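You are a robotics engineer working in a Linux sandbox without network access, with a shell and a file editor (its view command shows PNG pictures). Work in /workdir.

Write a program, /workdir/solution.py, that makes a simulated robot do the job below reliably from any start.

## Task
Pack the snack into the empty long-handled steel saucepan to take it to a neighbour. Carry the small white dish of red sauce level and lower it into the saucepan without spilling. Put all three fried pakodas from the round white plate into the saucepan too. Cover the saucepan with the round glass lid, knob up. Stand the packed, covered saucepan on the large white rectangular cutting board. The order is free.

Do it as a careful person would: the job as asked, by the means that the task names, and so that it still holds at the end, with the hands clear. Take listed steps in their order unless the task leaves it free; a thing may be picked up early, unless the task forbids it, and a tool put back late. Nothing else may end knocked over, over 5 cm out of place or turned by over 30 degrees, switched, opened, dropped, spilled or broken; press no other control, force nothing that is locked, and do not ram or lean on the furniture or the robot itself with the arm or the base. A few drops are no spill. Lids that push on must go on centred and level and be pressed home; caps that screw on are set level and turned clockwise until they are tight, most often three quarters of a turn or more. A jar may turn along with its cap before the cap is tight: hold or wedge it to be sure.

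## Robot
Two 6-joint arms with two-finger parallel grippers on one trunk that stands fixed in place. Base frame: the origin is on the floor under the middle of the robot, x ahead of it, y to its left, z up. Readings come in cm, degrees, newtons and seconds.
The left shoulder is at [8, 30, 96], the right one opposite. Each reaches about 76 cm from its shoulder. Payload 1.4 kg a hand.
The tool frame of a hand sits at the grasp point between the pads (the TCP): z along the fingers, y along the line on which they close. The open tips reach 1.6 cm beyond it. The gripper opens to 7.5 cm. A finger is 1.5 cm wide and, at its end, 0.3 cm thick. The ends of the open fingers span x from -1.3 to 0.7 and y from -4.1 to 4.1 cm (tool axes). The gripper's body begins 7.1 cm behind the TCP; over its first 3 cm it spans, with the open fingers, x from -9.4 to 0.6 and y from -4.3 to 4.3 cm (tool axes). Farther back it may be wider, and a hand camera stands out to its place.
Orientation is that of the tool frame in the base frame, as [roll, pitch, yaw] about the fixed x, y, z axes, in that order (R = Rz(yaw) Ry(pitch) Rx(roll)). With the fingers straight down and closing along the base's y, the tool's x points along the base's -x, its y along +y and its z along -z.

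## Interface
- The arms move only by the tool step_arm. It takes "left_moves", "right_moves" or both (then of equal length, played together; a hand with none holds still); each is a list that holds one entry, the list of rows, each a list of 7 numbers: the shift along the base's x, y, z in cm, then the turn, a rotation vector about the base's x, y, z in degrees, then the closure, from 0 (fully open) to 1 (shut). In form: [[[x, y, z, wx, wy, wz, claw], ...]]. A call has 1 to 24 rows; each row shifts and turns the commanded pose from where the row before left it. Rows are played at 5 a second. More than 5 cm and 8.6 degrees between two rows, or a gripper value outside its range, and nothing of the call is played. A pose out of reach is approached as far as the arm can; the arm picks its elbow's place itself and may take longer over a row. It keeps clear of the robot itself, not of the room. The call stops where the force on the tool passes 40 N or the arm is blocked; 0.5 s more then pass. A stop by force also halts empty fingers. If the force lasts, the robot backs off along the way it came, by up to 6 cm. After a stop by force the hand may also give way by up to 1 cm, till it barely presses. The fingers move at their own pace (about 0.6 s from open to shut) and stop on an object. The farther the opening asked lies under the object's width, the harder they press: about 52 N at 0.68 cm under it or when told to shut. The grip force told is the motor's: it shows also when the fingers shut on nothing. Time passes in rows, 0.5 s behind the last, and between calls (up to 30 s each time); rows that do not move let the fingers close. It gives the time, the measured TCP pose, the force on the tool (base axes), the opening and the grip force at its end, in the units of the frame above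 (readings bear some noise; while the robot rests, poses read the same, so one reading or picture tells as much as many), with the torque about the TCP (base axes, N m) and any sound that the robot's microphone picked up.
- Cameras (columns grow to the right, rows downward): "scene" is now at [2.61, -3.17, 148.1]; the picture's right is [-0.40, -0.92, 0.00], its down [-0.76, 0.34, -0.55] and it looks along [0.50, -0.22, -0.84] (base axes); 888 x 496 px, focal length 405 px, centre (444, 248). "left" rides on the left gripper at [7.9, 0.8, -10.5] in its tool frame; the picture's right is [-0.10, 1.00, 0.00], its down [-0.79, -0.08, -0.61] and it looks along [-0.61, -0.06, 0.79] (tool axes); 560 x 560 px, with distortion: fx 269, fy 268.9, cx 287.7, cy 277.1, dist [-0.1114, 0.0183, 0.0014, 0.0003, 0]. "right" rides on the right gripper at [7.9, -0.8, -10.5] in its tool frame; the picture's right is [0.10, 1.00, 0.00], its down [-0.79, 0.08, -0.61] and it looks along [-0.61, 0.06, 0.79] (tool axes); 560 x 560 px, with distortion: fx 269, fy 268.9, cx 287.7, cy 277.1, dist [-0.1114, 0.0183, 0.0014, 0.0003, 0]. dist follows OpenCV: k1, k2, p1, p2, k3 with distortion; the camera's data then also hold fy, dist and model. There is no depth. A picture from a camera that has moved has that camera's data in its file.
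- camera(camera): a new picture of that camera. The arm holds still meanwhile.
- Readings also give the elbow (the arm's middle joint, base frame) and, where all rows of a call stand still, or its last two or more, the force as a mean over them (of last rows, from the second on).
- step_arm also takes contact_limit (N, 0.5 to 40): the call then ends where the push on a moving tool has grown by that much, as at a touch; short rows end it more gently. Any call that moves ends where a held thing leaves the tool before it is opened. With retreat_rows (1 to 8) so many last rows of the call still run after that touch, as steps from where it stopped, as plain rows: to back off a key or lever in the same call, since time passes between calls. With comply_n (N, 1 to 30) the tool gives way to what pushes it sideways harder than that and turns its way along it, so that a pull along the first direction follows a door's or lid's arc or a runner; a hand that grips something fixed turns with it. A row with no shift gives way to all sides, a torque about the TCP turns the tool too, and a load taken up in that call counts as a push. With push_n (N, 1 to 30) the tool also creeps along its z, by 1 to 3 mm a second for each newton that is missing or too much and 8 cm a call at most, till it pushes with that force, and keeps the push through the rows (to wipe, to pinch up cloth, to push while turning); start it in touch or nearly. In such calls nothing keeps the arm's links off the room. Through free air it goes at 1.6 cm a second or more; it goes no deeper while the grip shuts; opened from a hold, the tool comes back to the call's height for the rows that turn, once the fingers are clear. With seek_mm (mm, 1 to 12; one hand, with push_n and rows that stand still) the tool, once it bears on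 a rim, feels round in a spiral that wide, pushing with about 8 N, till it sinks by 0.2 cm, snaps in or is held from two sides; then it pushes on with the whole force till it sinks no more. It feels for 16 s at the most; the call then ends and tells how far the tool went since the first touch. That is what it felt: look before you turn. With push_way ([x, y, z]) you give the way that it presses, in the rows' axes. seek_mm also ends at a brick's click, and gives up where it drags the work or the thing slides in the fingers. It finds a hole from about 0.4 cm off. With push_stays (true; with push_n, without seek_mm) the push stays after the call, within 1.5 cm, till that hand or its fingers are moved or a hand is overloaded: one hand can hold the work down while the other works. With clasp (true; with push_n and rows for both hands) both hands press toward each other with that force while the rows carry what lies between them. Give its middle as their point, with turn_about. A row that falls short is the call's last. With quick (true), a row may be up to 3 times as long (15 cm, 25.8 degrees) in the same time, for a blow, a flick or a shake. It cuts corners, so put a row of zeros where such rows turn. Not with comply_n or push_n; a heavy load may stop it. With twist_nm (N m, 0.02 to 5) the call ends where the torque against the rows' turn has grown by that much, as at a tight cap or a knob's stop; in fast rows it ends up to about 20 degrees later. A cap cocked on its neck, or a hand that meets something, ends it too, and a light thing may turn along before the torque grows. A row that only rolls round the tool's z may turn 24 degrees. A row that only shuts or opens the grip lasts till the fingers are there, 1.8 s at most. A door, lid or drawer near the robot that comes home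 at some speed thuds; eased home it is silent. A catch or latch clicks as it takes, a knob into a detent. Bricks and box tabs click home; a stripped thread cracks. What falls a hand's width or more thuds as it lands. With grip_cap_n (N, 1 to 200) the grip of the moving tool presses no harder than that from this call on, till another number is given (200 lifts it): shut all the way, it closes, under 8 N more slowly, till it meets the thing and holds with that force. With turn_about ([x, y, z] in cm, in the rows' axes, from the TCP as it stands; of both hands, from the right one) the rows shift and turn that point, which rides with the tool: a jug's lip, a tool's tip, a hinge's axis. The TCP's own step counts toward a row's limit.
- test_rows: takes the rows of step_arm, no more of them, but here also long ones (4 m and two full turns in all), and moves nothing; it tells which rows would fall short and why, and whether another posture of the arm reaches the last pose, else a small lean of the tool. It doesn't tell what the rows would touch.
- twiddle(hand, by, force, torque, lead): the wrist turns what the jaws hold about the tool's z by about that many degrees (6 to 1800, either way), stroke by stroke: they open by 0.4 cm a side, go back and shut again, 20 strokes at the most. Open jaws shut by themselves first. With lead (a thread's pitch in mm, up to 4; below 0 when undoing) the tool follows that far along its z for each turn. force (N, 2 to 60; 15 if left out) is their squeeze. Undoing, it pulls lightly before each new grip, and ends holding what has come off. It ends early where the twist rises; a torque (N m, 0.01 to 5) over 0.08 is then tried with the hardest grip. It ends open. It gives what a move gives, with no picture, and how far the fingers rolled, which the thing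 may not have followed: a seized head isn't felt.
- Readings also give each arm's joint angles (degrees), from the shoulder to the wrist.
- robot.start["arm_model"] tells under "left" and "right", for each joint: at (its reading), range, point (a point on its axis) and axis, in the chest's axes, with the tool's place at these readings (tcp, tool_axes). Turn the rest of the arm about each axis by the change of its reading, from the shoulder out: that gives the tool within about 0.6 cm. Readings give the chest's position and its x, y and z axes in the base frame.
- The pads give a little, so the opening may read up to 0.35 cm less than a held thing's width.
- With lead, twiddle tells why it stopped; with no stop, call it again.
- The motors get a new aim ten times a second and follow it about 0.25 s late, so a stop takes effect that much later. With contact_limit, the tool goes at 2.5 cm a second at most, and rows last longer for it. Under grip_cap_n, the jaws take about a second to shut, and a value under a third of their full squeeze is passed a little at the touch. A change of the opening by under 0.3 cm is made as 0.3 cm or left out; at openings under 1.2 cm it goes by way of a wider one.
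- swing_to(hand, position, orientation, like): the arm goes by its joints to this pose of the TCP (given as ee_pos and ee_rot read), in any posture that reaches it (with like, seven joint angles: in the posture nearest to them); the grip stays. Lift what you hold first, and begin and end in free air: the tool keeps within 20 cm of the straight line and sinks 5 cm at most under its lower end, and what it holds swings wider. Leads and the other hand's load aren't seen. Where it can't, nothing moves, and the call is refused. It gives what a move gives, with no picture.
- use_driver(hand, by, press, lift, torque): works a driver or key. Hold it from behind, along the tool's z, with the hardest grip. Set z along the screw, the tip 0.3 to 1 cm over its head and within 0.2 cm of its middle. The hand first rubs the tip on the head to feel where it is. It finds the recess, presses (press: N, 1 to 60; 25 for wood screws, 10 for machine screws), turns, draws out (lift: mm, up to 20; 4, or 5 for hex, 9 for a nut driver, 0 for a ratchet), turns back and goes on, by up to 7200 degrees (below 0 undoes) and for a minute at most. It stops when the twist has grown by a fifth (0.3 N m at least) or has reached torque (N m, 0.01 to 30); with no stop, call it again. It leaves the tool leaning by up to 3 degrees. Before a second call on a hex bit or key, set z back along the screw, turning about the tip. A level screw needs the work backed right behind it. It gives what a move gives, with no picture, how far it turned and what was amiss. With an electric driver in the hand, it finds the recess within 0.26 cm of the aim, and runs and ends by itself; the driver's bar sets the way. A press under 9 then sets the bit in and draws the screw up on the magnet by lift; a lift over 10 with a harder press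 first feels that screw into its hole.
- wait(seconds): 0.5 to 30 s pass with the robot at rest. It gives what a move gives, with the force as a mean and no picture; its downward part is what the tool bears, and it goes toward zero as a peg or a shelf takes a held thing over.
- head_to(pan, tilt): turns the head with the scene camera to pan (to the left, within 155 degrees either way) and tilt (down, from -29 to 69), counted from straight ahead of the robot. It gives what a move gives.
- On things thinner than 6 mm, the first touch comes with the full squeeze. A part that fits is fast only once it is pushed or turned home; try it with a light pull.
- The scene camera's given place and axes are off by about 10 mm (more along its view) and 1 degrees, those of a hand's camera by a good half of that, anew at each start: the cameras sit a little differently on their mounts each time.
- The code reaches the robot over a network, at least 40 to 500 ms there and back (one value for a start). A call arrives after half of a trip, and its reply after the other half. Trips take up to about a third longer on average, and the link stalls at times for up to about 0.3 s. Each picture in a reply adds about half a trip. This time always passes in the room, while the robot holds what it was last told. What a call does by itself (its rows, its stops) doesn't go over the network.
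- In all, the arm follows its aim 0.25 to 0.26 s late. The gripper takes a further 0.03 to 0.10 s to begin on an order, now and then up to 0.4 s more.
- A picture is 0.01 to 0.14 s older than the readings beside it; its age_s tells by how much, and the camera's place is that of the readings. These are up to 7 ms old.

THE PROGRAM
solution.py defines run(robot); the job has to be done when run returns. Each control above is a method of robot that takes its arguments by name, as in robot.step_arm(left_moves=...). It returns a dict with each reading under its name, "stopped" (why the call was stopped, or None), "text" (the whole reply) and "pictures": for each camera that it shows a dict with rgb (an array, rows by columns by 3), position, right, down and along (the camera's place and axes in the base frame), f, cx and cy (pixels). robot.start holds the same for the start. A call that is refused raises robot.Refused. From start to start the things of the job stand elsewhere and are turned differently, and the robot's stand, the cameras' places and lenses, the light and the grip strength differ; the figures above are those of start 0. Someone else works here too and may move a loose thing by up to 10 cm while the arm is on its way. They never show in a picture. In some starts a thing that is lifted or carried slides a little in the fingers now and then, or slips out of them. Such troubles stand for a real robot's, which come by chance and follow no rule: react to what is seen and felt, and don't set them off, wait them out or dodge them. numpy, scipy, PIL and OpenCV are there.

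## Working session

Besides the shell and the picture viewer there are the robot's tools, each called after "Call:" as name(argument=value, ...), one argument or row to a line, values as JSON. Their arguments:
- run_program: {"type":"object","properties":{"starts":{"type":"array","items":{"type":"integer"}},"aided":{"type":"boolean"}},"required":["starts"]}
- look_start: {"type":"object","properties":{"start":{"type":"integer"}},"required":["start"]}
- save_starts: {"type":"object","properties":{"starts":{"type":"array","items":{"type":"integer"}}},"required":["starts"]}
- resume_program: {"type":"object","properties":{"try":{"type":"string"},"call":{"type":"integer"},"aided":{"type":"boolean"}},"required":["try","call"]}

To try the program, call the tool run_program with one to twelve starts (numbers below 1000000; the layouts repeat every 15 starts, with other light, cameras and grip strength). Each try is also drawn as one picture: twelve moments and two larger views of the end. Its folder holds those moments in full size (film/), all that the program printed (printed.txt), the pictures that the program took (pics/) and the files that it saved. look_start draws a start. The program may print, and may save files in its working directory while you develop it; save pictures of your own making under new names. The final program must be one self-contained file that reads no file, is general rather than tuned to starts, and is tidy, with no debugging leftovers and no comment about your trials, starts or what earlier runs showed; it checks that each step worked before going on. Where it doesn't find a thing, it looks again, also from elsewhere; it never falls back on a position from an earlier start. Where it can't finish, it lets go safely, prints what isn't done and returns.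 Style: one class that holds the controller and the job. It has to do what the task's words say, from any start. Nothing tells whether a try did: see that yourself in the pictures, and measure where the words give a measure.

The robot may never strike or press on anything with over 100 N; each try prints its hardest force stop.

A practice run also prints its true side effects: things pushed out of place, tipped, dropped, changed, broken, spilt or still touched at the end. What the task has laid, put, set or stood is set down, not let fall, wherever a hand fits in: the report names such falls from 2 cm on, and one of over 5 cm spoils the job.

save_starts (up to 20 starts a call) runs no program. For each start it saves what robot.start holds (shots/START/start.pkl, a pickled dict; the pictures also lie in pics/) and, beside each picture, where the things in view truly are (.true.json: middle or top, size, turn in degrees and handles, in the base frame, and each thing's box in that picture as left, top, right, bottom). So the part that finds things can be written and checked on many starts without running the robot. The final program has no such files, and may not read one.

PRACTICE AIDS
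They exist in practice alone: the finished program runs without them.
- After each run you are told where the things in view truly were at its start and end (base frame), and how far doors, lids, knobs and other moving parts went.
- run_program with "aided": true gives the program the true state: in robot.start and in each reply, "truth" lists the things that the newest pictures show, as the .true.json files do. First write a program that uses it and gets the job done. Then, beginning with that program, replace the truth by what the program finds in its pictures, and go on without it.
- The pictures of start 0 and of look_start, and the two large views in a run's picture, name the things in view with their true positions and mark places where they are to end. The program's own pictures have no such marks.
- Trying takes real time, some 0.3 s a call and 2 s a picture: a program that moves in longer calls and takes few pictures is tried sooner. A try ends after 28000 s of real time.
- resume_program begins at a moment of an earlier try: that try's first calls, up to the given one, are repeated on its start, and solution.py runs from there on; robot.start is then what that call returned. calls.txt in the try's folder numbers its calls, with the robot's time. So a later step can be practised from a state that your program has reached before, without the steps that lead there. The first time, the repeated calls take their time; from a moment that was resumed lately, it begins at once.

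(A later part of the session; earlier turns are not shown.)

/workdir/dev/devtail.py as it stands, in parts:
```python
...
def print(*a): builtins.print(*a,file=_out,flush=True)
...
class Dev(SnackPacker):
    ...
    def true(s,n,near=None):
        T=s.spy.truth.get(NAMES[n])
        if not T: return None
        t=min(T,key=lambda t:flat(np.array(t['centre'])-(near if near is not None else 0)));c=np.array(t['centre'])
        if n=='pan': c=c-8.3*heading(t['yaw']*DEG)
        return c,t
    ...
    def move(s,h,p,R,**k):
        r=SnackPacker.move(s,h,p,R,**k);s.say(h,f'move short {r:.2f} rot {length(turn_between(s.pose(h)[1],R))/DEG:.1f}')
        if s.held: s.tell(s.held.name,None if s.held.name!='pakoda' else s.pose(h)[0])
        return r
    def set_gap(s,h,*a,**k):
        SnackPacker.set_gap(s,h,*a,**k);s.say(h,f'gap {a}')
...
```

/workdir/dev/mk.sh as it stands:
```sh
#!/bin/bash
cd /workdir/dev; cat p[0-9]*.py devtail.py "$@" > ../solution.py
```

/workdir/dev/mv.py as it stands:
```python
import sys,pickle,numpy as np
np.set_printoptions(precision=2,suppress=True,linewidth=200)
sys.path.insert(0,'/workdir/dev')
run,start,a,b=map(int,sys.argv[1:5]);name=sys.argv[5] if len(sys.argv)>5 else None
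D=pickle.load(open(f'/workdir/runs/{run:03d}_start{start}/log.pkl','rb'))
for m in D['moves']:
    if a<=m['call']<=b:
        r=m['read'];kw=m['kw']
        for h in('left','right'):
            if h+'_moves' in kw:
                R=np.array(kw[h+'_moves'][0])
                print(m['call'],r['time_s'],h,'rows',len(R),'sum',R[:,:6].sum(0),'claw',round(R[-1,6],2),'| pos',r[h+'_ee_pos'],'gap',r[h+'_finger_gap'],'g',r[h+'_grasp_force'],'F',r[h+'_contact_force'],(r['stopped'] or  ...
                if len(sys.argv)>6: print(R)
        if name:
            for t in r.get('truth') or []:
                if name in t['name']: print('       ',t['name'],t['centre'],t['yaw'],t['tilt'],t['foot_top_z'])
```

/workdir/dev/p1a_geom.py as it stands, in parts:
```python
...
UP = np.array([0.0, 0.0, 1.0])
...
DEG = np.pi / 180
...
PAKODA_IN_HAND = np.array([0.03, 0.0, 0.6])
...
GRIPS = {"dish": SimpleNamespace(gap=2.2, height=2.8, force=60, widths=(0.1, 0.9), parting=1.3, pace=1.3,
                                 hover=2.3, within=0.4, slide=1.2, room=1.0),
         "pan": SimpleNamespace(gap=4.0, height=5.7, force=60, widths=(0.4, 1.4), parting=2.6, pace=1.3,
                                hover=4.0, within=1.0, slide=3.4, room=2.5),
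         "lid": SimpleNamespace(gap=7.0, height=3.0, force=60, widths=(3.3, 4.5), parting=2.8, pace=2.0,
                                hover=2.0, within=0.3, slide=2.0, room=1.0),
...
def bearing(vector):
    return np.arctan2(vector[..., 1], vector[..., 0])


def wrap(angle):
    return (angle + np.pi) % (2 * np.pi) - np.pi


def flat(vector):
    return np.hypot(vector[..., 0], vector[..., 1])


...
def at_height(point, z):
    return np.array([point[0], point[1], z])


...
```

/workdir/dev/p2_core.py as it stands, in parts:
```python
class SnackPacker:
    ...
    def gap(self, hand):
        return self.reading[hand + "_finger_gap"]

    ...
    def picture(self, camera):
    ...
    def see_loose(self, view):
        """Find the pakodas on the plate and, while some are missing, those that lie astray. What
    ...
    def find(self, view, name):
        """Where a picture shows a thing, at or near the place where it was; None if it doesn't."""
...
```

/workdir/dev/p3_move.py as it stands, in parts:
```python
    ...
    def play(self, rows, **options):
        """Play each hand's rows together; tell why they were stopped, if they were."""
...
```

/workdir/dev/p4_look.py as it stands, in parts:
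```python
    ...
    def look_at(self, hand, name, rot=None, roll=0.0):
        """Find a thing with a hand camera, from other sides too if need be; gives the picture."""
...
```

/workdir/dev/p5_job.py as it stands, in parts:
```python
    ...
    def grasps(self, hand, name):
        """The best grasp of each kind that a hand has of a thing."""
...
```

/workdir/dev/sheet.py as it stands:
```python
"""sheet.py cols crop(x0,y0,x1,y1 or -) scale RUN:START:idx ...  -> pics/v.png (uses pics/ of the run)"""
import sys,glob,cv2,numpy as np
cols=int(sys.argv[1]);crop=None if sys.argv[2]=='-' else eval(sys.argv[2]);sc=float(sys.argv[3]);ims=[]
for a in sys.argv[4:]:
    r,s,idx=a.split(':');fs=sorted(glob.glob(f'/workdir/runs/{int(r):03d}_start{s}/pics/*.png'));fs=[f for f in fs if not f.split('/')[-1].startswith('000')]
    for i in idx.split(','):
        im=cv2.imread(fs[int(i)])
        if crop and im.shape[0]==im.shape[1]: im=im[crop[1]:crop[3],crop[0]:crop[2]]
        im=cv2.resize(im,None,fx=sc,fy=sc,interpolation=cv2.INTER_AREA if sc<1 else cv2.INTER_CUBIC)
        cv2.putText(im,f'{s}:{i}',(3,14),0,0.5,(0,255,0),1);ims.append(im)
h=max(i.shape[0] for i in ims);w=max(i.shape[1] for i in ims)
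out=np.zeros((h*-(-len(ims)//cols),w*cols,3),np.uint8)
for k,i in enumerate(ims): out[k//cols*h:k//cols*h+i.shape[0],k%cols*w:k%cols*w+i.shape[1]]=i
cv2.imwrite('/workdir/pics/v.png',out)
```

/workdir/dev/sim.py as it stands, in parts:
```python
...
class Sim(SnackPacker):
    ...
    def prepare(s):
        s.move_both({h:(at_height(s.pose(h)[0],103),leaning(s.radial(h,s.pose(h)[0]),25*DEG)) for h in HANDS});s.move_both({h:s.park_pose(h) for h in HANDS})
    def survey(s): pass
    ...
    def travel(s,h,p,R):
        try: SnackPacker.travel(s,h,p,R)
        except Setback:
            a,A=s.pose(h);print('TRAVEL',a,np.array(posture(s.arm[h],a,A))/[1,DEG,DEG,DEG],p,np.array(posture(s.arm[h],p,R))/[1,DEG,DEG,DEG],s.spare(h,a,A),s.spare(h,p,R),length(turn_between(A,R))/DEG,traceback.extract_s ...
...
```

```bash
cd /workdir/dev; cat t_pk.py; python3 t_pk.py 21 | cut -c1-200
```

```text
from off import *
import re
rows=[]
for d in sorted(glob.glob('/workdir/runs/01[4-9]_start*')+glob.glob('/workdir/runs/0[2-9]?_start*')):
    if not os.path.exists(d+'/log.pkl') or int(d.split('/')[-1][:3])<int(sys.argv[1]): continue
    D=pickle.load(open(d+'/log.pkl','rb'));s=int(d.split('start')[1]);M=D['moves']
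    for k,m in enumerate(M):
        if m['kw'].get('grip_cap_n',99)<8 and M[k+1]['kw'].get('grip_cap_n',99)>=8:
            j=k
            while M[j]['kw'].get('grip_cap_n',99)<8: j-=1
            r0,r=M[j]['read'],m['read'];p=np.array(r['left_ee_pos']);R=Rotation.from_euler('xyz',r['left_ee_rot'],degrees=True).as_matrix()
            def pk(r,near): 
                T=[t for t in r.get('truth') or [] if t['name']=='pakoda']
                return min(T,key=lambda t:length(np.array(t['centre'])-near)) if T else None
            t0=pk(r0,p)
            if t0 is None: continue
            t1=pk(r,np.array(t0['centre']))
            ang=wrap(2*(bearing(R[:,1])-t0['yaw']*DEG))/2/DEG
            out=[];
            for n in M[k+1:k+12]:
                q=n['read']
                if 'left_moves' not in n['kw'] or n['kw']['left_moves'][0][-1][6]<0.99: break
                t=pk(q,np.array(q['left_ee_pos']));out.append((q['left_finger_gap'],bool(q['stopped']),t and t['tilt'],q['left_grasp_force']))
            lost=any(o[1] for o in out)
            print(f"{s:3d} c{m['call']:3d} ang {ang:4.0f} size {t0.get('size')} gap {r['left_finger_gap']:.2f} F {r['left_grasp_force']:.1f} moved {(np.array(t1['centre'])-t0['centre'])@R} dyaw {t1['yaw']-t0['yaw']:.0f} t{t1['tilt']} tool tilt {np.arccos(-R[2,2])/DEG:.0f}",'LOST' if lost else '    ',' '.join(f"{o[0]:.2f}{'!' if o[1] else ''}/{o[2]}" for o in out[:2]+out[2:][-1:]))
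 18 c 64 ang  -38 size [3.7, 3.2, 2.5] gap 3.31 F 5.9 moved [ 0.04  0.22 -0.01] dyaw 5 t0 tool tilt 5      3.31/1 3.31/33 3.31/33
 18 c 90 ang   42 size [3.8, 3.3, 2.3] gap 3.35 F 4.0 moved [ 0.45  0.4  -0.01] dyaw -1 t0 tool tilt 3      3.35/0 3.35/1 3.34/19
 18 c119 ang  -13 size [3.6, 3.1, 2.5] gap 3.41 F 4.6 moved [0. 0. 0.] dyaw 0 t0 tool tilt 22      3.41/1 3.41/1 3.41/25
 26 c 63 ang   30 size [3.8, 3.3, 2.3] gap 3.15 F 6.9 moved [ 0.04  0.28 -0.5 ] dyaw -8 t18 tool tilt 5      3.15/18 3.15/7 3.15/7
 26 c 85 ang  -69 size [3.7, 3.2, 2.5] gap 2.73 F 3.3 moved [ 0.24 -0.31 -0.42] dyaw 21 t25 tool tilt 4      2.73/24 2.73/24 2.73/33
 26 c105 ang   75 size [3.6, 3.1, 2.5] gap 3.09 F 4.0 moved [ 0.05 -0.22 -0.01] dyaw -1 t0 tool tilt 3      3.09/0 3.09/23 3.09/24
 28 c 66 ang  -38 size [3.7, 3.2, 2.5] gap 3.38 F 3.2 moved [ 0.02 -0.14 -0.  ] dyaw 2 t1 tool tilt 12      3.38/1 3.38/21 3.38/22
 28 c 87 ang   72 size [3.8, 3.3, 2.3] gap 2.71 F 6.4 moved [ 0.64 -0.05 -0.49] dyaw -30 t28 tool tilt 6      2.71/27 2.71/36 2.71/36
 28 c108 ang   -2 size [3.6, 3.1, 2.5] gap 3.45 F 4.5 moved [-0.08  0.5   0.01] dyaw 2 t0 tool tilt 18      3.45/1 3.45/27 3.45/28
 29 c 62 ang  -58 size [3.7, 3.2, 2.5] gap 2.99 F 4.9 moved [ 0.75  0.11 -0.  ] dyaw 27 t0 tool tilt 7 LOST 2.99/1 2.99/1 0.00/0
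 29 c 81 ang   30 size [3.8, 3.3, 2.3] gap 3.22 F 6.9 moved [ 0.14  0.1  -0.32] dyaw -7 t10 tool tilt 7      3.22/10 3.22/16 3.22/16
 29 c103 ang   77 size [3.6, 3.1, 2.5] gap 3.04 F 5.7 moved [ 0.03 -0.31 -0.03] dyaw 0 t0 tool tilt 7      3.04/1 3.04/16 3.04/17
 30 c 62 ang  -54 size [3.7, 3.2, 2.5] gap 2.76 F 2.9 moved [ 0.07 -0.02 -0.32] dyaw 35 t24 tool tilt 13      2.76/23 2.76/23 2.76/42
 30 c 87 ang   34 size [3.8, 3.3, 2.3] gap 3.33 F 3.9 moved [ 0.04 -0.09 -0.1 ] dyaw -2 t4 tool tilt 11      3.33/8 3.33/15 3.15/18
 30 c109 ang   -9 size [3.6, 3.1, 2.5] gap 3.43 F 4.8 moved [ 0.06  0.4  -0.03] dyaw 1 t0 tool tilt 18 LOST 3.43/0 3.43/20 0.00/0
 30 c113 ang   34 size [3.8, 3.3, 2.3] gap 0.00 F 2.1 moved [0. 0. 0.] dyaw 0 t72 tool tilt 31      0.00/72 0.00/0 0.00/0
 31 c 62 ang  -42 size [3.7, 3.2, 2.5] gap 3.35 F 3.4 moved [-0.01  0.14 -0.  ] dyaw 0 t0 tool tilt 9      3.35/1 3.35/1 3.35/29
 31 c 84 ang   18 size [3.8, 3.3, 2.3] gap 3.53 F 1.9 moved [ 0.02 -0.1  -0.1 ] dyaw -2 t5 tool tilt 8 LOST 0.29!/0 0.00/0 0.00/0
 31 c 99 ang  -87 size [3.8, 3.3, 2.3] gap 2.68 F 5.2 moved [ 0.25  0.15 -0.39] dyaw 8 t33 tool tilt 2      2.68/33 2.68/40 2.68/19
 31 c123 ang  -15 size [3.6, 3.1, 2.5] gap 0.00 F 0.5 moved [ 2.84  0.02 -1.  ] dyaw 91 t0 tool tilt 20      
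 31 c141 ang  -37 size [3.6, 3.1, 2.5] gap 3.04 F 4.2 moved [-0.08 -0.31 -0.  ] dyaw 3 t0 tool tilt 2      3.04/1 3.04/1 3.04/25
 32 c 46 ang  -39 size [3.7, 3.2, 2.5] gap 3.39 F 2.0 moved [ 0.06  0.08 -0.02] dyaw 1 t0 tool tilt 16      3.39/2 3.39/1 3.39/20
 32 c 86 ang   77 size [3.8, 3.3, 2.3] gap 2.70 F 6.8 moved [-0.41  0.01 -0.3 ] dyaw -13 t27 tool tilt 3      2.70/26 2.70/42 2.70/41
 32 c111 ang   -4 size [3.6, 3.1, 2.5] gap 3.41 F 5.0 moved [ 0.02  0.3  -0.01] dyaw 0 t0 tool tilt 28      3.41/1 3.41/25 3.41/25
 34 c 64 ang  -54 size [3.7, 3.2, 2.5] gap 2.71 F 5.2 moved [ 0.28 -0.13 -0.35] dyaw 38 t21 tool tilt 10      2.71/20 2.71/42 2.71/42
 34 c 86 ang   34 size [3.8, 3.3, 2.3] gap 3.28 F 3.9 moved [-0.07  0.08 -0.3 ] dyaw -2 t10 tool tilt 3      3.28/9 3.28/24 3.28/24
 34 c106 ang  -17 size [3.6, 3.1, 2.5] gap 0.00 F 0.0 moved [ 2.81  0.06 -0.42] dyaw 80 t0 tool tilt 8      
 34 c121 ang  -40 size [3.6, 3.1, 2.5] gap 3.07 F 2.8 moved [0. 0. 0.] dyaw 1 t1 tool tilt 3      3.07/1 3.07/1 3.04/10
 35 c 63 ang  -49 size [3.7, 3.2, 2.5] gap 3.36 F 3.2 moved [ 0.01  0.14 -0.  ] dyaw 0 t0 tool tilt 8      3.36/2 3.36/1 3.36/22
 35 c 86 ang   61 size [3.8, 3.3, 2.3] gap 3.14 F 6.2 moved [ 0.08 -0.27  0.01] dyaw -4 t0 tool tilt 2 LOST 3.14/1 0.00!/0 0.00/0
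 35 c101 ang   67 size [3.8, 3.3, 2.3] gap 2.66 F 7.5 moved [ 0.42  0.05 -0.3 ] dyaw -17 t29 tool tilt 2      2.66/28 2.66/29 2.66/45
 35 c138 ang  -13 size [3.6, 3.1, 2.5] gap 3.42 F 4.7 moved [ 0.04  0.2  -0.01] dyaw 1 t0 tool tilt 20      3.42/2 3.42/1 3.42/25
 36 c 62 ang  -52 size [3.7, 3.2, 2.5] gap 3.36 F 2.9 moved [ 0.02  0.14 -0.01] dyaw 0 t0 tool tilt 5 LOST 2.94!/9 2.62/20 2.62/43
 36 c 65 ang  -78 size [3.7, 3.2, 2.5] gap 2.62 F 6.7 moved [ 0.11 -0.17 -0.2 ] dyaw 11 t20 tool tilt 5      2.62/20 2.62/42 2.62/45
 36 c 93 ang   26 size [3.8, 3.3, 2.3] gap 4.29 F 1.7 moved [0. 0. 0.] dyaw 1 t0 tool tilt 8 LOST 3.30/5 0.00!/0 0.00/0
 36 c112 ang   78 size [3.8, 3.3, 2.3] gap 2.72 F 3.2 moved [ 0.09  0.27 -0.41] dyaw -11 t26 tool tilt 4      2.72/24 2.72/25 2.72/11
 36 c140 ang   64 size [3.6, 3.1, 2.5] gap 3.14 F 5.0 moved [ 0.01 -0.22 -0.01] dyaw -2 t0 tool tilt 3      3.14/1 3.14/1 3.10/25
 38 c 63 ang  -44 size [3.7, 3.2, 2.5] gap 3.36 F 2.9 moved [0. 0. 0.] dyaw 0 t0 tool tilt 5 LOST 3.36/0 0.59!/0 0.00/0
 38 c 80 ang    2 size [3.7, 3.2, 2.5] gap 3.59 F 4.4 moved [-0.   -0.1   0.02] dyaw 0 t1 tool tilt 24      3.59/2 3.59/2 3.59/10
 38 c103 ang   78 size [3.8, 3.3, 2.3] gap 2.50 F 4.4 moved [ 1.39  0.08 -0.48] dyaw -20 t42 tool tilt 6 LOST 0.00!/108 0.00/142 0.00/0
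 38 c119 ang  -19 size [3.8, 3.3, 2.3] gap 3.22 F 6.8 moved [-0.02  0.11 -0.31] dyaw 1 t143 tool tilt 6      3.23/143 3.23/143 3.22/139
 38 c147 ang  -13 size [3.6, 3.1, 2.5] gap 0.08 F 0.1 moved [ 2.64  0.24 -0.8 ] dyaw 55 t0 tool tilt 17      
 38 c163 ang    1 size [3.6, 3.1, 2.5] gap 3.36 F 6.6 moved [ 0.05  0.09 -0.01] dyaw 1 t1 tool tilt 6      3.36/1 3.36/23 3.35/25
 42 c 67 ang  -44 size [3.7, 3.2, 2.5] gap 3.28 F 6.2 moved [ 0.07  0.07 -0.01] dyaw 0 t2 tool tilt 9 LOST 3.28/4 1.87!/160 0.00/160
 42 c 89 ang   17 size [3.8, 3.3, 2.3] gap 3.46 F 3.2 moved [ 0.15  0.16 -0.12] dyaw -5 t4 tool tilt 9      3.09/34 3.09/36 3.09/38
 42 c112 ang  -16 size [3.6, 3.1, 2.5] gap 2.81 F 7.4 moved [ 0.26  0.23 -0.1 ] dyaw 49 t0 tool tilt 21      2.81/1 2.81/30 2.81/30
```

```bash
cd /workdir/dev; python3 mv.py 21 28 150 155 "dip dish" | cut -c1-220; python3 mv.py 21 29 203 209 "lid" | cut -c1-220; python3 mv.py 21 29 62 69 pakoda | grep -v "49.0, 22.3\|55.5, 26.3" | cut -c1-220; cd ..; grep -n "pp/set_down\|pack_pakodas/set_down" runs/021_start30/out.txt runs/021_start28/out.txt runs/021_start32/out.txt runs/021_start35/out.txt | cut -c1-100
```

```text
151 305.7 left rows 5 sum [-0.   -0.02  2.22 -0.08  0.53 -0.17] claw 1.0 | pos [49.93, 22.39, 92.65] gap 0.37 g 50.0 F [-1.0, 0.2, -3.2] 
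        dip dish [50.5, 26.3, 90.3] -48.0 4 [88.4, 92.2]
152 307.4 left rows 4 sum [ 0.44  0.01  0.88  0.02 -0.99 -0.05] claw 1.0 | pos [50.33, 22.28, 93.64] gap 0.37 g 49.9 F [-2.4, 0.7, -3.9] 
        dip dish [50.9, 26.1, 91.3] -48.0 4 [89.3, 93.2]
154 312.0 left rows 24 sum [-14.29 -20.04  12.49   0.29  -0.59 -39.99] claw 1.0 | pos [42.96, 11.76, 100.69] gap 0.0 g 36.3 F [0.8, -0.1, -1.1] stopped in row 13 (left hand): the held thing left the tool;
        dip dish [43.6, 12.3, 88.5] -64.0 0 [87.0, 90.0]
155 313.9 left rows 5 sum [-0.01  0.    3.    0.   -0.    0.  ] claw 1.0 | pos [42.9, 11.79, 103.84] gap 0.0 g 36.0 F [-4.1, 2.5, -3.5] 
        dip dish [43.6, 12.3, 88.5] -64.0 0 [87.0, 90.0]
204 374.3 right rows 5 sum [ 0.02  0.11  2.01  0.25  0.11 -0.  ] claw 1.0 | pos [44.02, -33.58, 92.44] gap 4.03 g 55.1 F [0.3, 0.0, -5.3] 
        saucepan lid [44.0, -33.7, 90.2] 84.0 2 [86.9, 93.5]
205 375.9 right rows 5 sum [ 0.63  0.05  1.61  0.12 -2.17 -0.15] claw 1.0 | pos [44.07, -33.46, 93.28] gap 4.03 g 55.8 F [1.9, 0.9, -5.8] 
        saucepan lid [44.0, -33.5, 91.0] 84.0 3 [87.7, 94.4]
206 377.3 right rows 4 sum [ 0.58 -0.07  0.77 -0.29 -2.74 -0.37] claw 1.0 | pos [44.73, -33.39, 93.9] gap 4.03 g 55.6 F [0.5, -0.5, -3.8] 
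        saucepan lid [44.8, -33.5, 91.7] 84.0 1 [88.6, 94.7]
208 379.7 right rows 21 sum [22.04 -3.98 11.7  -0.15 -0.97 23.43] claw 1.0 | pos [45.79, -33.44, 102.81] gap 0.0 g 34.9 F [-0.1, -0.1, 0.6] stopped in row 5 (right hand): the held thing left the tool;
        saucepan lid [45.3, -33.3, 89.9] 88.0 0 [87.0, 92.8]
209 381.3 right rows 5 sum [ 0.03  0.01  3.   -0.   -0.    0.  ] claw 1.0 | pos [45.79, -33.38, 105.12] gap 0.0 g 35.3 F [0.1, -0.8, -1.5] 
        saucepan lid [45.3, -33.3, 89.9] 88.0 0 [87.0, 92.8]
62 116.8 left rows 3 sum [0. 0. 0. 0. 0. 0.] claw 1.0 | pos [48.95, 30.23, 89.73] gap 2.99 g 4.9 F [-2.9, 0.2, 0.1] 
        pakoda [48.7, 31.0, 88.9] -63.0 0 [87.6, 90.1]
63 118.6 left rows 6 sum [-0.11  0.13  2.79 -0.16 -0.1  -0.14] claw 1.0 | pos [48.74, 30.34, 91.71] gap 2.99 g 5.5 F [-2.4, 0.0, -2.5] 
        pakoda [48.5, 31.0, 90.8] -63.0 1 [89.5, 92.1]
64 120.0 left rows 4 sum [ 0.1   0.02  0.81 -0.17 -1.04 -0.12] claw 1.0 | pos [48.74, 30.3, 92.08] gap 2.99 g 4.8 F [2.3, -0.4, -2.3] 
        pakoda [48.5, 30.9, 91.2] -63.0 1 [89.9, 92.4]
65 126.9 left rows 22 sum [ -5.48 -31.92   8.89   2.63 -25.15 -14.94] claw 1.0 | pos [43.19, -1.55, 102.06] gap 2.99 g 5.1 F [-3.9, 5.5, -3.1] 
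        pakoda [43.5, -0.2, 100.5] -80.0 25 [98.6, 102.4]
66 128.3 left rows 4 sum [ 0.07 -0.07 -1.09  0.67  1.11  0.19] claw 1.0 | pos [43.38, -1.7, 101.13] gap 2.99 g 5.1 F [-0.8, 0.3, -0.4] 
        pakoda [43.7, -0.4, 99.6] -80.0 25 [97.7, 101.5]
68 132.1 left rows 12 sum [ 2.67  4.42 -7.93  0.27  0.64  0.28] claw 1.0 | pos [46.15, 2.55, 92.38] gap 1.4 g 0.1 F [1.8, -4.3, 0.8] stopped in row 12 (left hand): the held thing left the tool;
        pakoda [47.8, 4.0, 88.8] -59.0 0 [87.5, 90.0]
69 135.0 left rows 11 sum [-2.84 -3.92  8.6  -1.24 -0.82 -0.16] claw 1.0 | pos [43.2, -1.23, 100.89] gap 0.0 g 11.4 F [-1.6, 4.0, -2.5] 
        pakoda [47.8, 4.0, 88.8] -59.0 0 [87.5, 90.0]
runs/021_start30/out.txt:73:  pic 24 [67 134.0s] left pack_pakodas/set_down/check_place
runs/021_start30/out.txt:97:  pic 28 [91 180.7s] left pack_pakodas/set_down/check_place
runs/021_start28/out.txt:73:  pic 24 [70 146.5s] left pack_pakodas/set_down/check_place
runs/021_start28/out.txt:97:  pic 28 [91 193.6s] left pack_pakodas/set_down/check_place
runs/021_start28/out.txt:121:  pic 32 [112 236.9s] left pack_pakodas/set_down/check_place
runs/021_start32/out.txt:53:  pic 19 [51 97.3s] left pack_pakodas/set_down/check_place
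runs/021_start32/out.txt:101:  pic 30 [90 175.8s] left pack_pakodas/set_down/check_place
runs/021_start32/out.txt:125:  pic 34 [115 222.9s] left pack_pakodas/set_down/check_place
runs/021_start35/out.txt:73:  pic 24 [68 135.8s] left pack_pakodas/set_down/check_place
runs/021_start35/out.txt:121:  pic 32 [106 216.8s] left pack_pakodas/set_down/check_place
runs/021_start35/out.txt:145:  pic 36 [145 281.9s] left pack_pakodas/set_down/check_place
```

```bash
cd /workdir; python3 dev/sheet.py 6 "(200,130,380,330)" 1.8 21:30:24,28 21:28:24,28,32 21:32:19,30,34 21:35:24,32,36 21:29:24 21:30:22,23,26,27,30,31
```

```text
(no output)
```

View /workdir/pics/v.png

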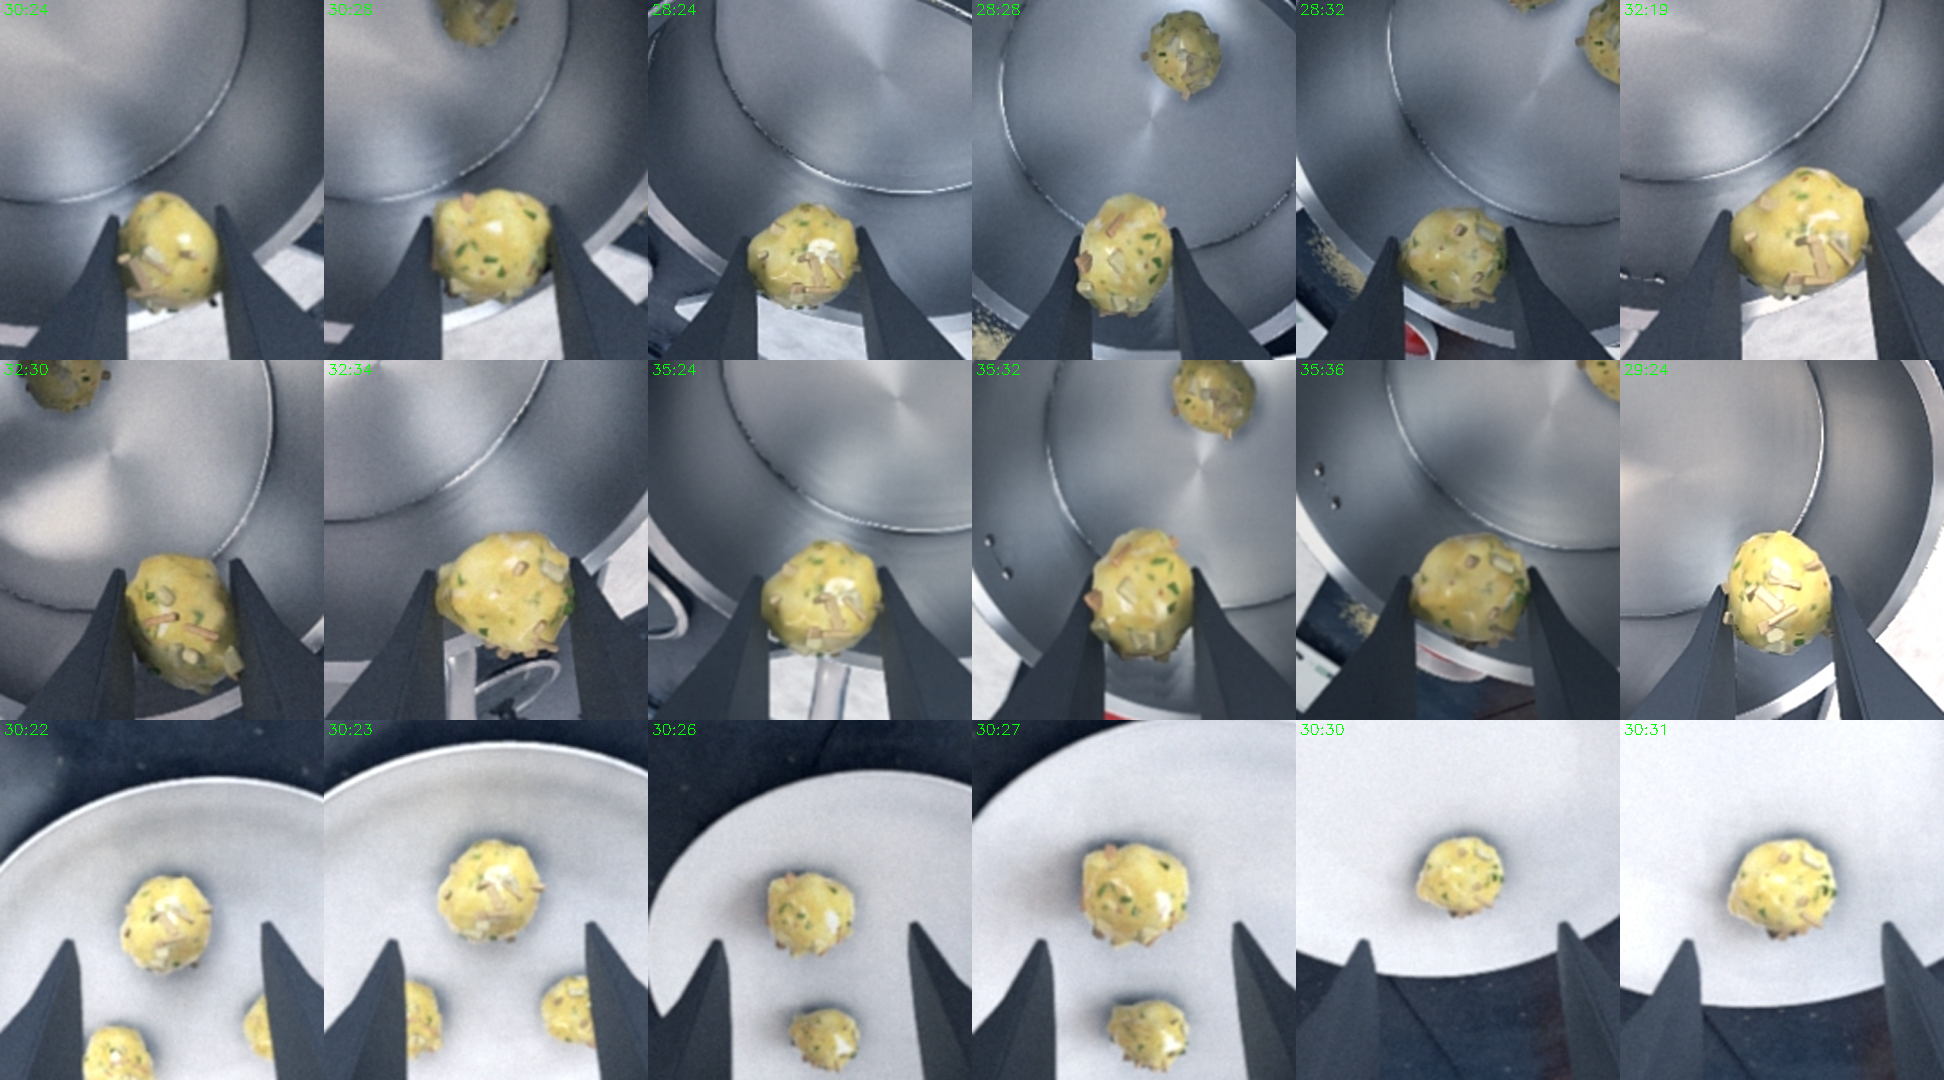

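```bash
cd /workdir/dev; cat > e11.py <<'EOF'
def main(b):
    rng=np.random.default_rng(int(abs(b.reading['left_ee_pos'][0])*1000))
    b.prepare();b.survey();h='left'
    for roll in (-60,60): b.look_at(h,'plate',roll=roll*DEG)
    b.see_loose(b.look_at(h,'plate'))
    grip=GRIPS['pakoda']
    for k in range(24):
        try:
            if k%8==0: b.loose=b.loose[1:]+b.loose[:1]
            PAKODA_IN_HAND[0]=(0.03,-0.45,-0.85)[k%3]
            b.claw[h]=1-grip.gap/7.5
            G=b.grasps(h,'pakoda');i=(G.scores+rng.gumbel(size=len(G.scores))*0.5-3*np.arccos(-G.rots[:,2,2])).argmax()
            p,R=G.positions[i],G.rots[i]
            b.travel(h,p+3.5*UP,R);b.move(h,p+3.5*UP,R,within=0.45)
            was=b.loose[0];place=b.find(b.picture(h),'pakoda')
            if place is None or flat(place-was)>1.5:
                b.see_loose(b.look_at(h,'plate'));continue
            p=p+place-was
            b.move(h,p,R,pace=0.9,within=0.25)
            c0,t0=b.true('pakoda',place);b.set_gap(h,0,3);g0=b.gap(h);f0=b.reading[h+'_grasp_force'];c1,t1=b.true('pakoda',c0)
            up=[np.r_[0,0,0.6,0,0,0]]*4;shake=[np.r_[s,0,0,0,0,0] for s in (1,-1,-1,1,1,-1,-1,1)]+[np.zeros(6)]*4
            st=b.play({h:up+shake});g1=b.gap(h);c2,t2=b.true('pakoda',c1);pic=len(b.spy.log);b.picture(h)
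            print(f"TRIAL x {PAKODA_IN_HAND[0]} size {t0['size'][0]} ang {wrap(2*(bearing(R[:,1])-t0['yaw']*DEG))/2/DEG:.0f} t0 {t0['tilt']} tool {np.arccos(-R[2,2])/DEG:.0f} g0 {g0:.2f} F {f0} g1 {g1:.2f} st {int(bool(st))} moved {' '.join(f'{x:.2f}' for x in (c1-c0)@R)} dyaw {t1['yaw']-t0['yaw']:.0f} tilt {t1['tilt']} {t2['tilt']} pic {pic}")
            b.move(h,p+0.15*UP,R,pace=0.9,within=0.5);b.set_gap(h,max(g1+1,4));b.move(h,p+3.5*UP,R,within=1)
            b.loose[0]=at_height(place+b.true('pakoda',c2)[0]-c0,place[2])
        except Setback as e:
            print('Setback',e);b.see_loose(b.look_at(h,'plate'))
EOF
./mk.sh e11.py
```

```text
(no output)
```

Call:
run_program(
  starts=[0,1,4,5,7,12],
  aided=true,
)

```text
start 0: the program ran to its end; ended at 609 s after 347 calls; force stops 0; side effects: none; picture: runs/022_start0/film.png
truly, at the start (base frame, cm): dip dish middle [62.0, 4.0, 88.5], turned -90.0 degrees; saucepan middle [37.2, -6.0, 91.9], turned 172.0 degrees; pakoda middle [49.0, 25.3, 88.9], turned -90.0 degrees; pakoda middle [49.0, 17.3, 88.8], turned -90.0 degrees; pakoda middle [55.5, 21.3, 88.9], turned -90.0 degrees; saucepan lid middle [45.6, -46.4, 89.9], turned -20.0 degrees; board top [72.0, -25.1, 88.1], turned -90.0 degrees; side plate middle [51.5, 21.3, 88.0], turned -90.0 degrees; top drawer middle [60.2, -17.0, 75.2], slid to 0.0 (shut 0.0, open 47.5); plastic board middle [72.0, -25.1, 87.5], turned -90.0 degrees; second drawer middle [60.2, -17.0, 61.4], slid to 0.0 (shut 0.0, open 47.5)
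truly, at the end (base frame, cm): dip dish middle [62.0, 4.0, 88.5], turned -90.0 degrees; saucepan middle [37.2, -6.0, 91.9], turned 172.0 degrees; pakoda middle [55.6, 25.3, 88.9], turned -146.0 degrees; pakoda middle [55.9, 21.6, 88.8], turned -73.0 degrees; pakoda middle [57.9, 16.2, 88.9], turned -159.0 degrees; saucepan lid middle [45.6, -46.4, 89.9], turned -20.0 degrees; board top [72.0, -25.1, 88.1], turned -90.0 degrees; side plate middle [53.7, 20.0, 88.0], turned -91.0 degrees; bottle of washing-up liquid middle [89.0, 25.0, 99.4], turned -90.0 degrees; kitchen scale tare button middle [83.4, -4.4, 88.9], slid to -0.0 (shut 0.0, open 0.2); lid middle [89.0, 25.0, 110.9], turned -90.0 degrees; top drawer middle [60.2, -17.0, 75.2], slid to 0.0 (shut 0.0, open 47.5); kitchen scale middle [92.0, 1.1, 87.9], turned -90.0 degrees
truly, parts that move: top drawer slides from 0 (shut) to 475 (open) mm: 0 at the start, 0 to 0 on the way, 0 at the end; second drawer slides from 0 (shut) to 475 (open) mm: 0 at the start, 0 to 0 on the way, 0 at the end; kitchen scale tare button slides from 0 (shut) to 2 (open) mm: -0 at the start, -0 to -0 on the way, -0 at the end

start 1: the program ran to its end; ended at 665 s after 448 calls; force stops 0; side effects: none; picture: runs/022_start1/film.png
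truly, at the start (base frame, cm): dip dish middle [62.0, -1.0, 88.5], turned -90.0 degrees; saucepan middle [37.7, -16.5, 91.9], turned -175.0 degrees; pakoda middle [49.0, 20.3, 88.9], turned -90.0 degrees; pakoda middle [49.0, 12.3, 88.8], turned -90.0 degrees; pakoda middle [55.5, 16.3, 88.9], turned -90.0 degrees; saucepan lid middle [44.5, -49.5, 89.9], turned 65.0 degrees; board top [72.0, -30.1, 88.1], turned -90.0 degrees; side plate middle [51.5, 16.3, 88.0], turned -90.0 degrees; top drawer middle [60.2, -22.0, 75.2], slid to 0.0 (shut 0.0, open 47.5); second drawer middle [60.2, -22.0, 61.4], slid to 0.0 (shut 0.0, open 47.5); plastic board middle [72.0, -30.1, 87.5], turned -90.0 degrees
truly, at the end (base frame, cm): dip dish middle [62.0, -1.0, 88.5], turned -90.0 degrees; saucepan middle [37.7, -16.5, 91.9], turned -175.0 degrees; pakoda middle [49.7, 21.7, 88.9], turned -41.0 degrees; pakoda middle [46.2, 14.2, 88.8], turned -63.0 degrees; pakoda middle [47.1, 17.3, 88.9], turned -172.0 degrees; saucepan lid middle [44.5, -49.5, 89.9], turned 65.0 degrees; board top [72.0, -30.1, 88.1], turned -90.0 degrees; side plate middle [51.4, 16.6, 88.0], turned -96.0 degrees; bottle of washing-up liquid middle [89.0, 20.0, 99.4], turned -90.0 degrees; lid middle [89.0, 20.0, 110.9], turned -90.0 degrees
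truly, parts that move: top drawer slides from 0 (shut) to 475 (open) mm: 0 at the start, 0 to 0 on the way, 0 at the end; second drawer slides from 0 (shut) to 475 (open) mm: 0 at the start, 0 to 0 on the way, 0 at the end; kitchen scale tare button slides from 0 (shut) to 2 (open) mm: -0 at the start, -0 to -0 on the way, -0 at the end

start 4: the program ran to its end; ended at 572 s after 348 calls; force stops 0; side effects: none; picture: runs/022_start4/film.png
truly, at the start (base frame, cm): dip dish middle [57.0, -1.0, 88.5], turned -90.0 degrees; saucepan middle [50.3, -10.0, 91.9], turned 0.0 degrees; pakoda middle [44.0, 20.3, 88.9], turned -90.0 degrees; pakoda middle [44.0, 12.3, 88.8], turned -90.0 degrees; pakoda middle [50.5, 16.3, 88.9], turned -90.0 degrees; saucepan lid middle [39.6, -44.8, 89.9], turned 26.0 degrees; board top [67.0, -30.1, 88.1], turned -90.0 degrees; side plate middle [46.5, 16.3, 88.0], turned -90.0 degrees
truly, at the end (base frame, cm): dip dish middle [57.0, -1.0, 88.5], turned -90.0 degrees; saucepan middle [50.3, -10.0, 91.9], turned 0.0 degrees; pakoda middle [40.9, 16.9, 88.9], turned -48.0 degrees; pakoda middle [38.3, 12.7, 88.8], turned -92.0 degrees; pakoda middle [40.1, 9.4, 88.9], turned -21.0 degrees; saucepan lid middle [39.6, -44.8, 89.9], turned 26.0 degrees; board top [67.0, -30.1, 88.1], turned -90.0 degrees; side plate middle [43.0, 14.3, 88.0], turned -110.0 degrees; top drawer middle [55.2, -22.0, 75.2], slid to 0.0 (shut 0.0, open 47.5)
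truly, parts that move: kitchen scale tare button slides from 0 (shut) to 2 (open) mm: -0 at the start, -0 to -0 on the way, -0 at the end; top drawer slides from 0 (shut) to 475 (open) mm: 0 at the start, 0 to 0 on the way, 0 at the end

start 5: the program ran to its end; ended at 808 s after 456 calls; force stops 0; side effects: none; picture: runs/022_start5/film.png
truly, at the start (base frame, cm): dip dish middle [62.0, 4.0, 88.5], turned -90.0 degrees; saucepan middle [55.3, -5.0, 91.9], turned 0.0 degrees; pakoda middle [49.0, 25.3, 88.9], turned -90.0 degrees; pakoda middle [49.0, 17.3, 88.8], turned -90.0 degrees; pakoda middle [55.5, 21.3, 88.9], turned -90.0 degrees; saucepan lid middle [43.8, -36.3, 89.9], turned -167.0 degrees; board top [72.0, -25.1, 88.1], turned -90.0 degrees; side plate middle [51.5, 21.3, 88.0], turned -90.0 degrees; top drawer middle [60.2, -17.0, 75.2], slid to 0.0 (shut 0.0, open 47.5); plastic board middle [72.0, -25.1, 87.5], turned -90.0 degrees; second drawer middle [60.2, -17.0, 61.4], slid to 0.0 (shut 0.0, open 47.5)
truly, at the end (base frame, cm): dip dish middle [62.0, 4.0, 88.5], turned -90.0 degrees; saucepan middle [55.3, -5.0, 91.9], turned 0.0 degrees; pakoda middle [46.8, 23.5, 88.9], turned -86.0 degrees; pakoda middle [46.8, 18.9, 88.8], turned -119.0 degrees; pakoda middle [54.2, 19.2, 88.9], turned -109.0 degrees; saucepan lid middle [43.8, -36.3, 89.9], turned -167.0 degrees; board top [72.0, -25.1, 88.1], turned -90.0 degrees; side plate middle [51.7, 20.9, 88.0], turned -91.0 degrees; bottle of washing-up liquid middle [89.0, 25.0, 99.4], turned -90.0 degrees; top drawer middle [60.2, -17.0, 75.2], slid to 0.0 (shut 0.0, open 47.5)
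truly, parts that move: top drawer slides from 0 (shut) to 475 (open) mm: 0 at the start, 0 to 0 on the way, 0 at the end; second drawer slides from 0 (shut) to 475 (open) mm: 0 at the start, 0 to 0 on the way, 0 at the end; kitchen scale tare button slides from 0 (shut) to 2 (open) mm: -0 at the start, -0 to -0 on the way, -0 at the end

start 7: the program ran to its end; ended at 700 s after 383 calls; force stops 0; side effects: none; picture: runs/022_start7/film.png
truly, at the start (base frame, cm): dip dish middle [62.0, -1.0, 88.5], turned -90.0 degrees; saucepan middle [55.3, -10.0, 91.9], turned 0.0 degrees; pakoda middle [49.0, 20.3, 88.9], turned -90.0 degrees; pakoda middle [49.0, 12.3, 88.8], turned -90.0 degrees; pakoda middle [55.5, 16.3, 88.9], turned -90.0 degrees; saucepan lid middle [45.0, -50.6, 89.9], turned -109.0 degrees; board top [72.0, -30.1, 88.1], turned -90.0 degrees; side plate middle [51.5, 16.3, 88.0], turned -90.0 degrees; top drawer middle [60.2, -22.0, 75.2], slid to 0.0 (shut 0.0, open 47.5); second drawer middle [60.2, -22.0, 61.4], slid to 0.0 (shut 0.0, open 47.5); plastic board middle [72.0, -30.1, 87.5], turned -90.0 degrees
truly, at the end (base frame, cm): dip dish middle [62.0, -1.0, 88.5], turned -90.0 degrees; saucepan middle [55.3, -10.0, 91.9], turned 0.0 degrees; pakoda middle [52.8, 15.8, 88.9], turned 135.0 degrees; pakoda middle [51.2, 9.9, 88.8], turned 130.0 degrees; pakoda middle [57.8, 13.4, 88.9], turned -138.0 degrees; saucepan lid middle [45.0, -50.6, 89.9], turned -109.0 degrees; board top [72.0, -30.1, 88.1], turned -90.0 degrees; side plate middle [52.6, 15.5, 88.0], turned -99.0 degrees; bottle of washing-up liquid middle [89.0, 20.0, 99.4], turned -90.0 degrees; top drawer middle [60.2, -22.0, 75.2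], slid to 0.0 (shut 0.0, open 47.5); lid middle [89.0, 20.0, 110.9], turned -90.0 degrees; kitchen scale middle [92.0, -3.9, 87.9], turned -90.0 degrees
truly, parts that move: top drawer slides from 0 (shut) to 475 (open) mm: 0 at the start, 0 to 0 on the way, 0 at the end; second drawer slides from 0 (shut) to 475 (open) mm: 0 at the start, 0 to 0 on the way, 0 at the end; kitchen scale tare button slides from 0 (shut) to 2 (open) mm: -0 at the start, -0 to -0 on the way, -0 at the end; tap lever turns from 0 (shut) to 40 (open) degrees: 0 at the start, 0 to 0 on the way, 0 at the end

start 12: the program ran to its end; ended at 761 s after 450 calls; force stops 0; side effects: none; picture: runs/022_start12/film.png
truly, at the start (base frame, cm): dip dish middle [62.0, -1.0, 88.5], turned -90.0 degrees; saucepan middle [36.6, -10.0, 91.9], turned -168.0 degrees; pakoda middle [49.0, 20.3, 88.9], turned -90.0 degrees; pakoda middle [49.0, 12.3, 88.8], turned -90.0 degrees; pakoda middle [55.5, 16.3, 88.9], turned -90.0 degrees; saucepan lid middle [48.1, -43.3, 89.9], turned 175.0 degrees; board top [72.0, -30.1, 88.1], turned -90.0 degrees; side plate middle [51.5, 16.3, 88.0], turned -90.0 degrees; top drawer middle [60.2, -22.0, 75.2], slid to 0.0 (shut 0.0, open 47.5); second drawer middle [60.2, -22.0, 61.4], slid to 0.0 (shut 0.0, open 47.5); plastic board middle [72.0, -30.1, 87.5], turned -90.0 degrees
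truly, at the end (base frame, cm): dip dish middle [62.0, -1.0, 88.5], turned -90.0 degrees; saucepan middle [36.6, -10.0, 91.9], turned -168.0 degrees; pakoda middle [50.9, 20.0, 88.9], turned -56.0 degrees; pakoda middle [51.1, 16.4, 88.8], turned -117.0 degrees; pakoda middle [54.7, 25.5, 88.9], turned -25.0 degrees; saucepan lid middle [48.1, -43.3, 89.9], turned 175.0 degrees; board top [72.0, -30.1, 88.1], turned -90.0 degrees; side plate middle [54.1, 20.2, 88.0], turned -83.0 degrees; bottle of washing-up liquid middle [89.0, 20.0, 99.4], turned -90.0 degrees; lid middle [89.0, 20.0, 110.9], turned -90.0 degrees
truly, parts that move: top drawer slides from 0 (shut) to 475 (open) mm: 0 at the start, 0 to 0 on the way, 0 at the end; second drawer slides from 0 (shut) to 475 (open) mm: 0 at the start, 0 to 0 on the way, 0 at the end; kitchen scale tare button slides from 0 (shut) to 2 (open) mm: -0 at the start, -0 to -0 on the way, -0 at the end; tap lever turns from 0 (shut) to 40 (open) degrees: 0 at the start, 0 to 0 on the way, 0 at the end
```

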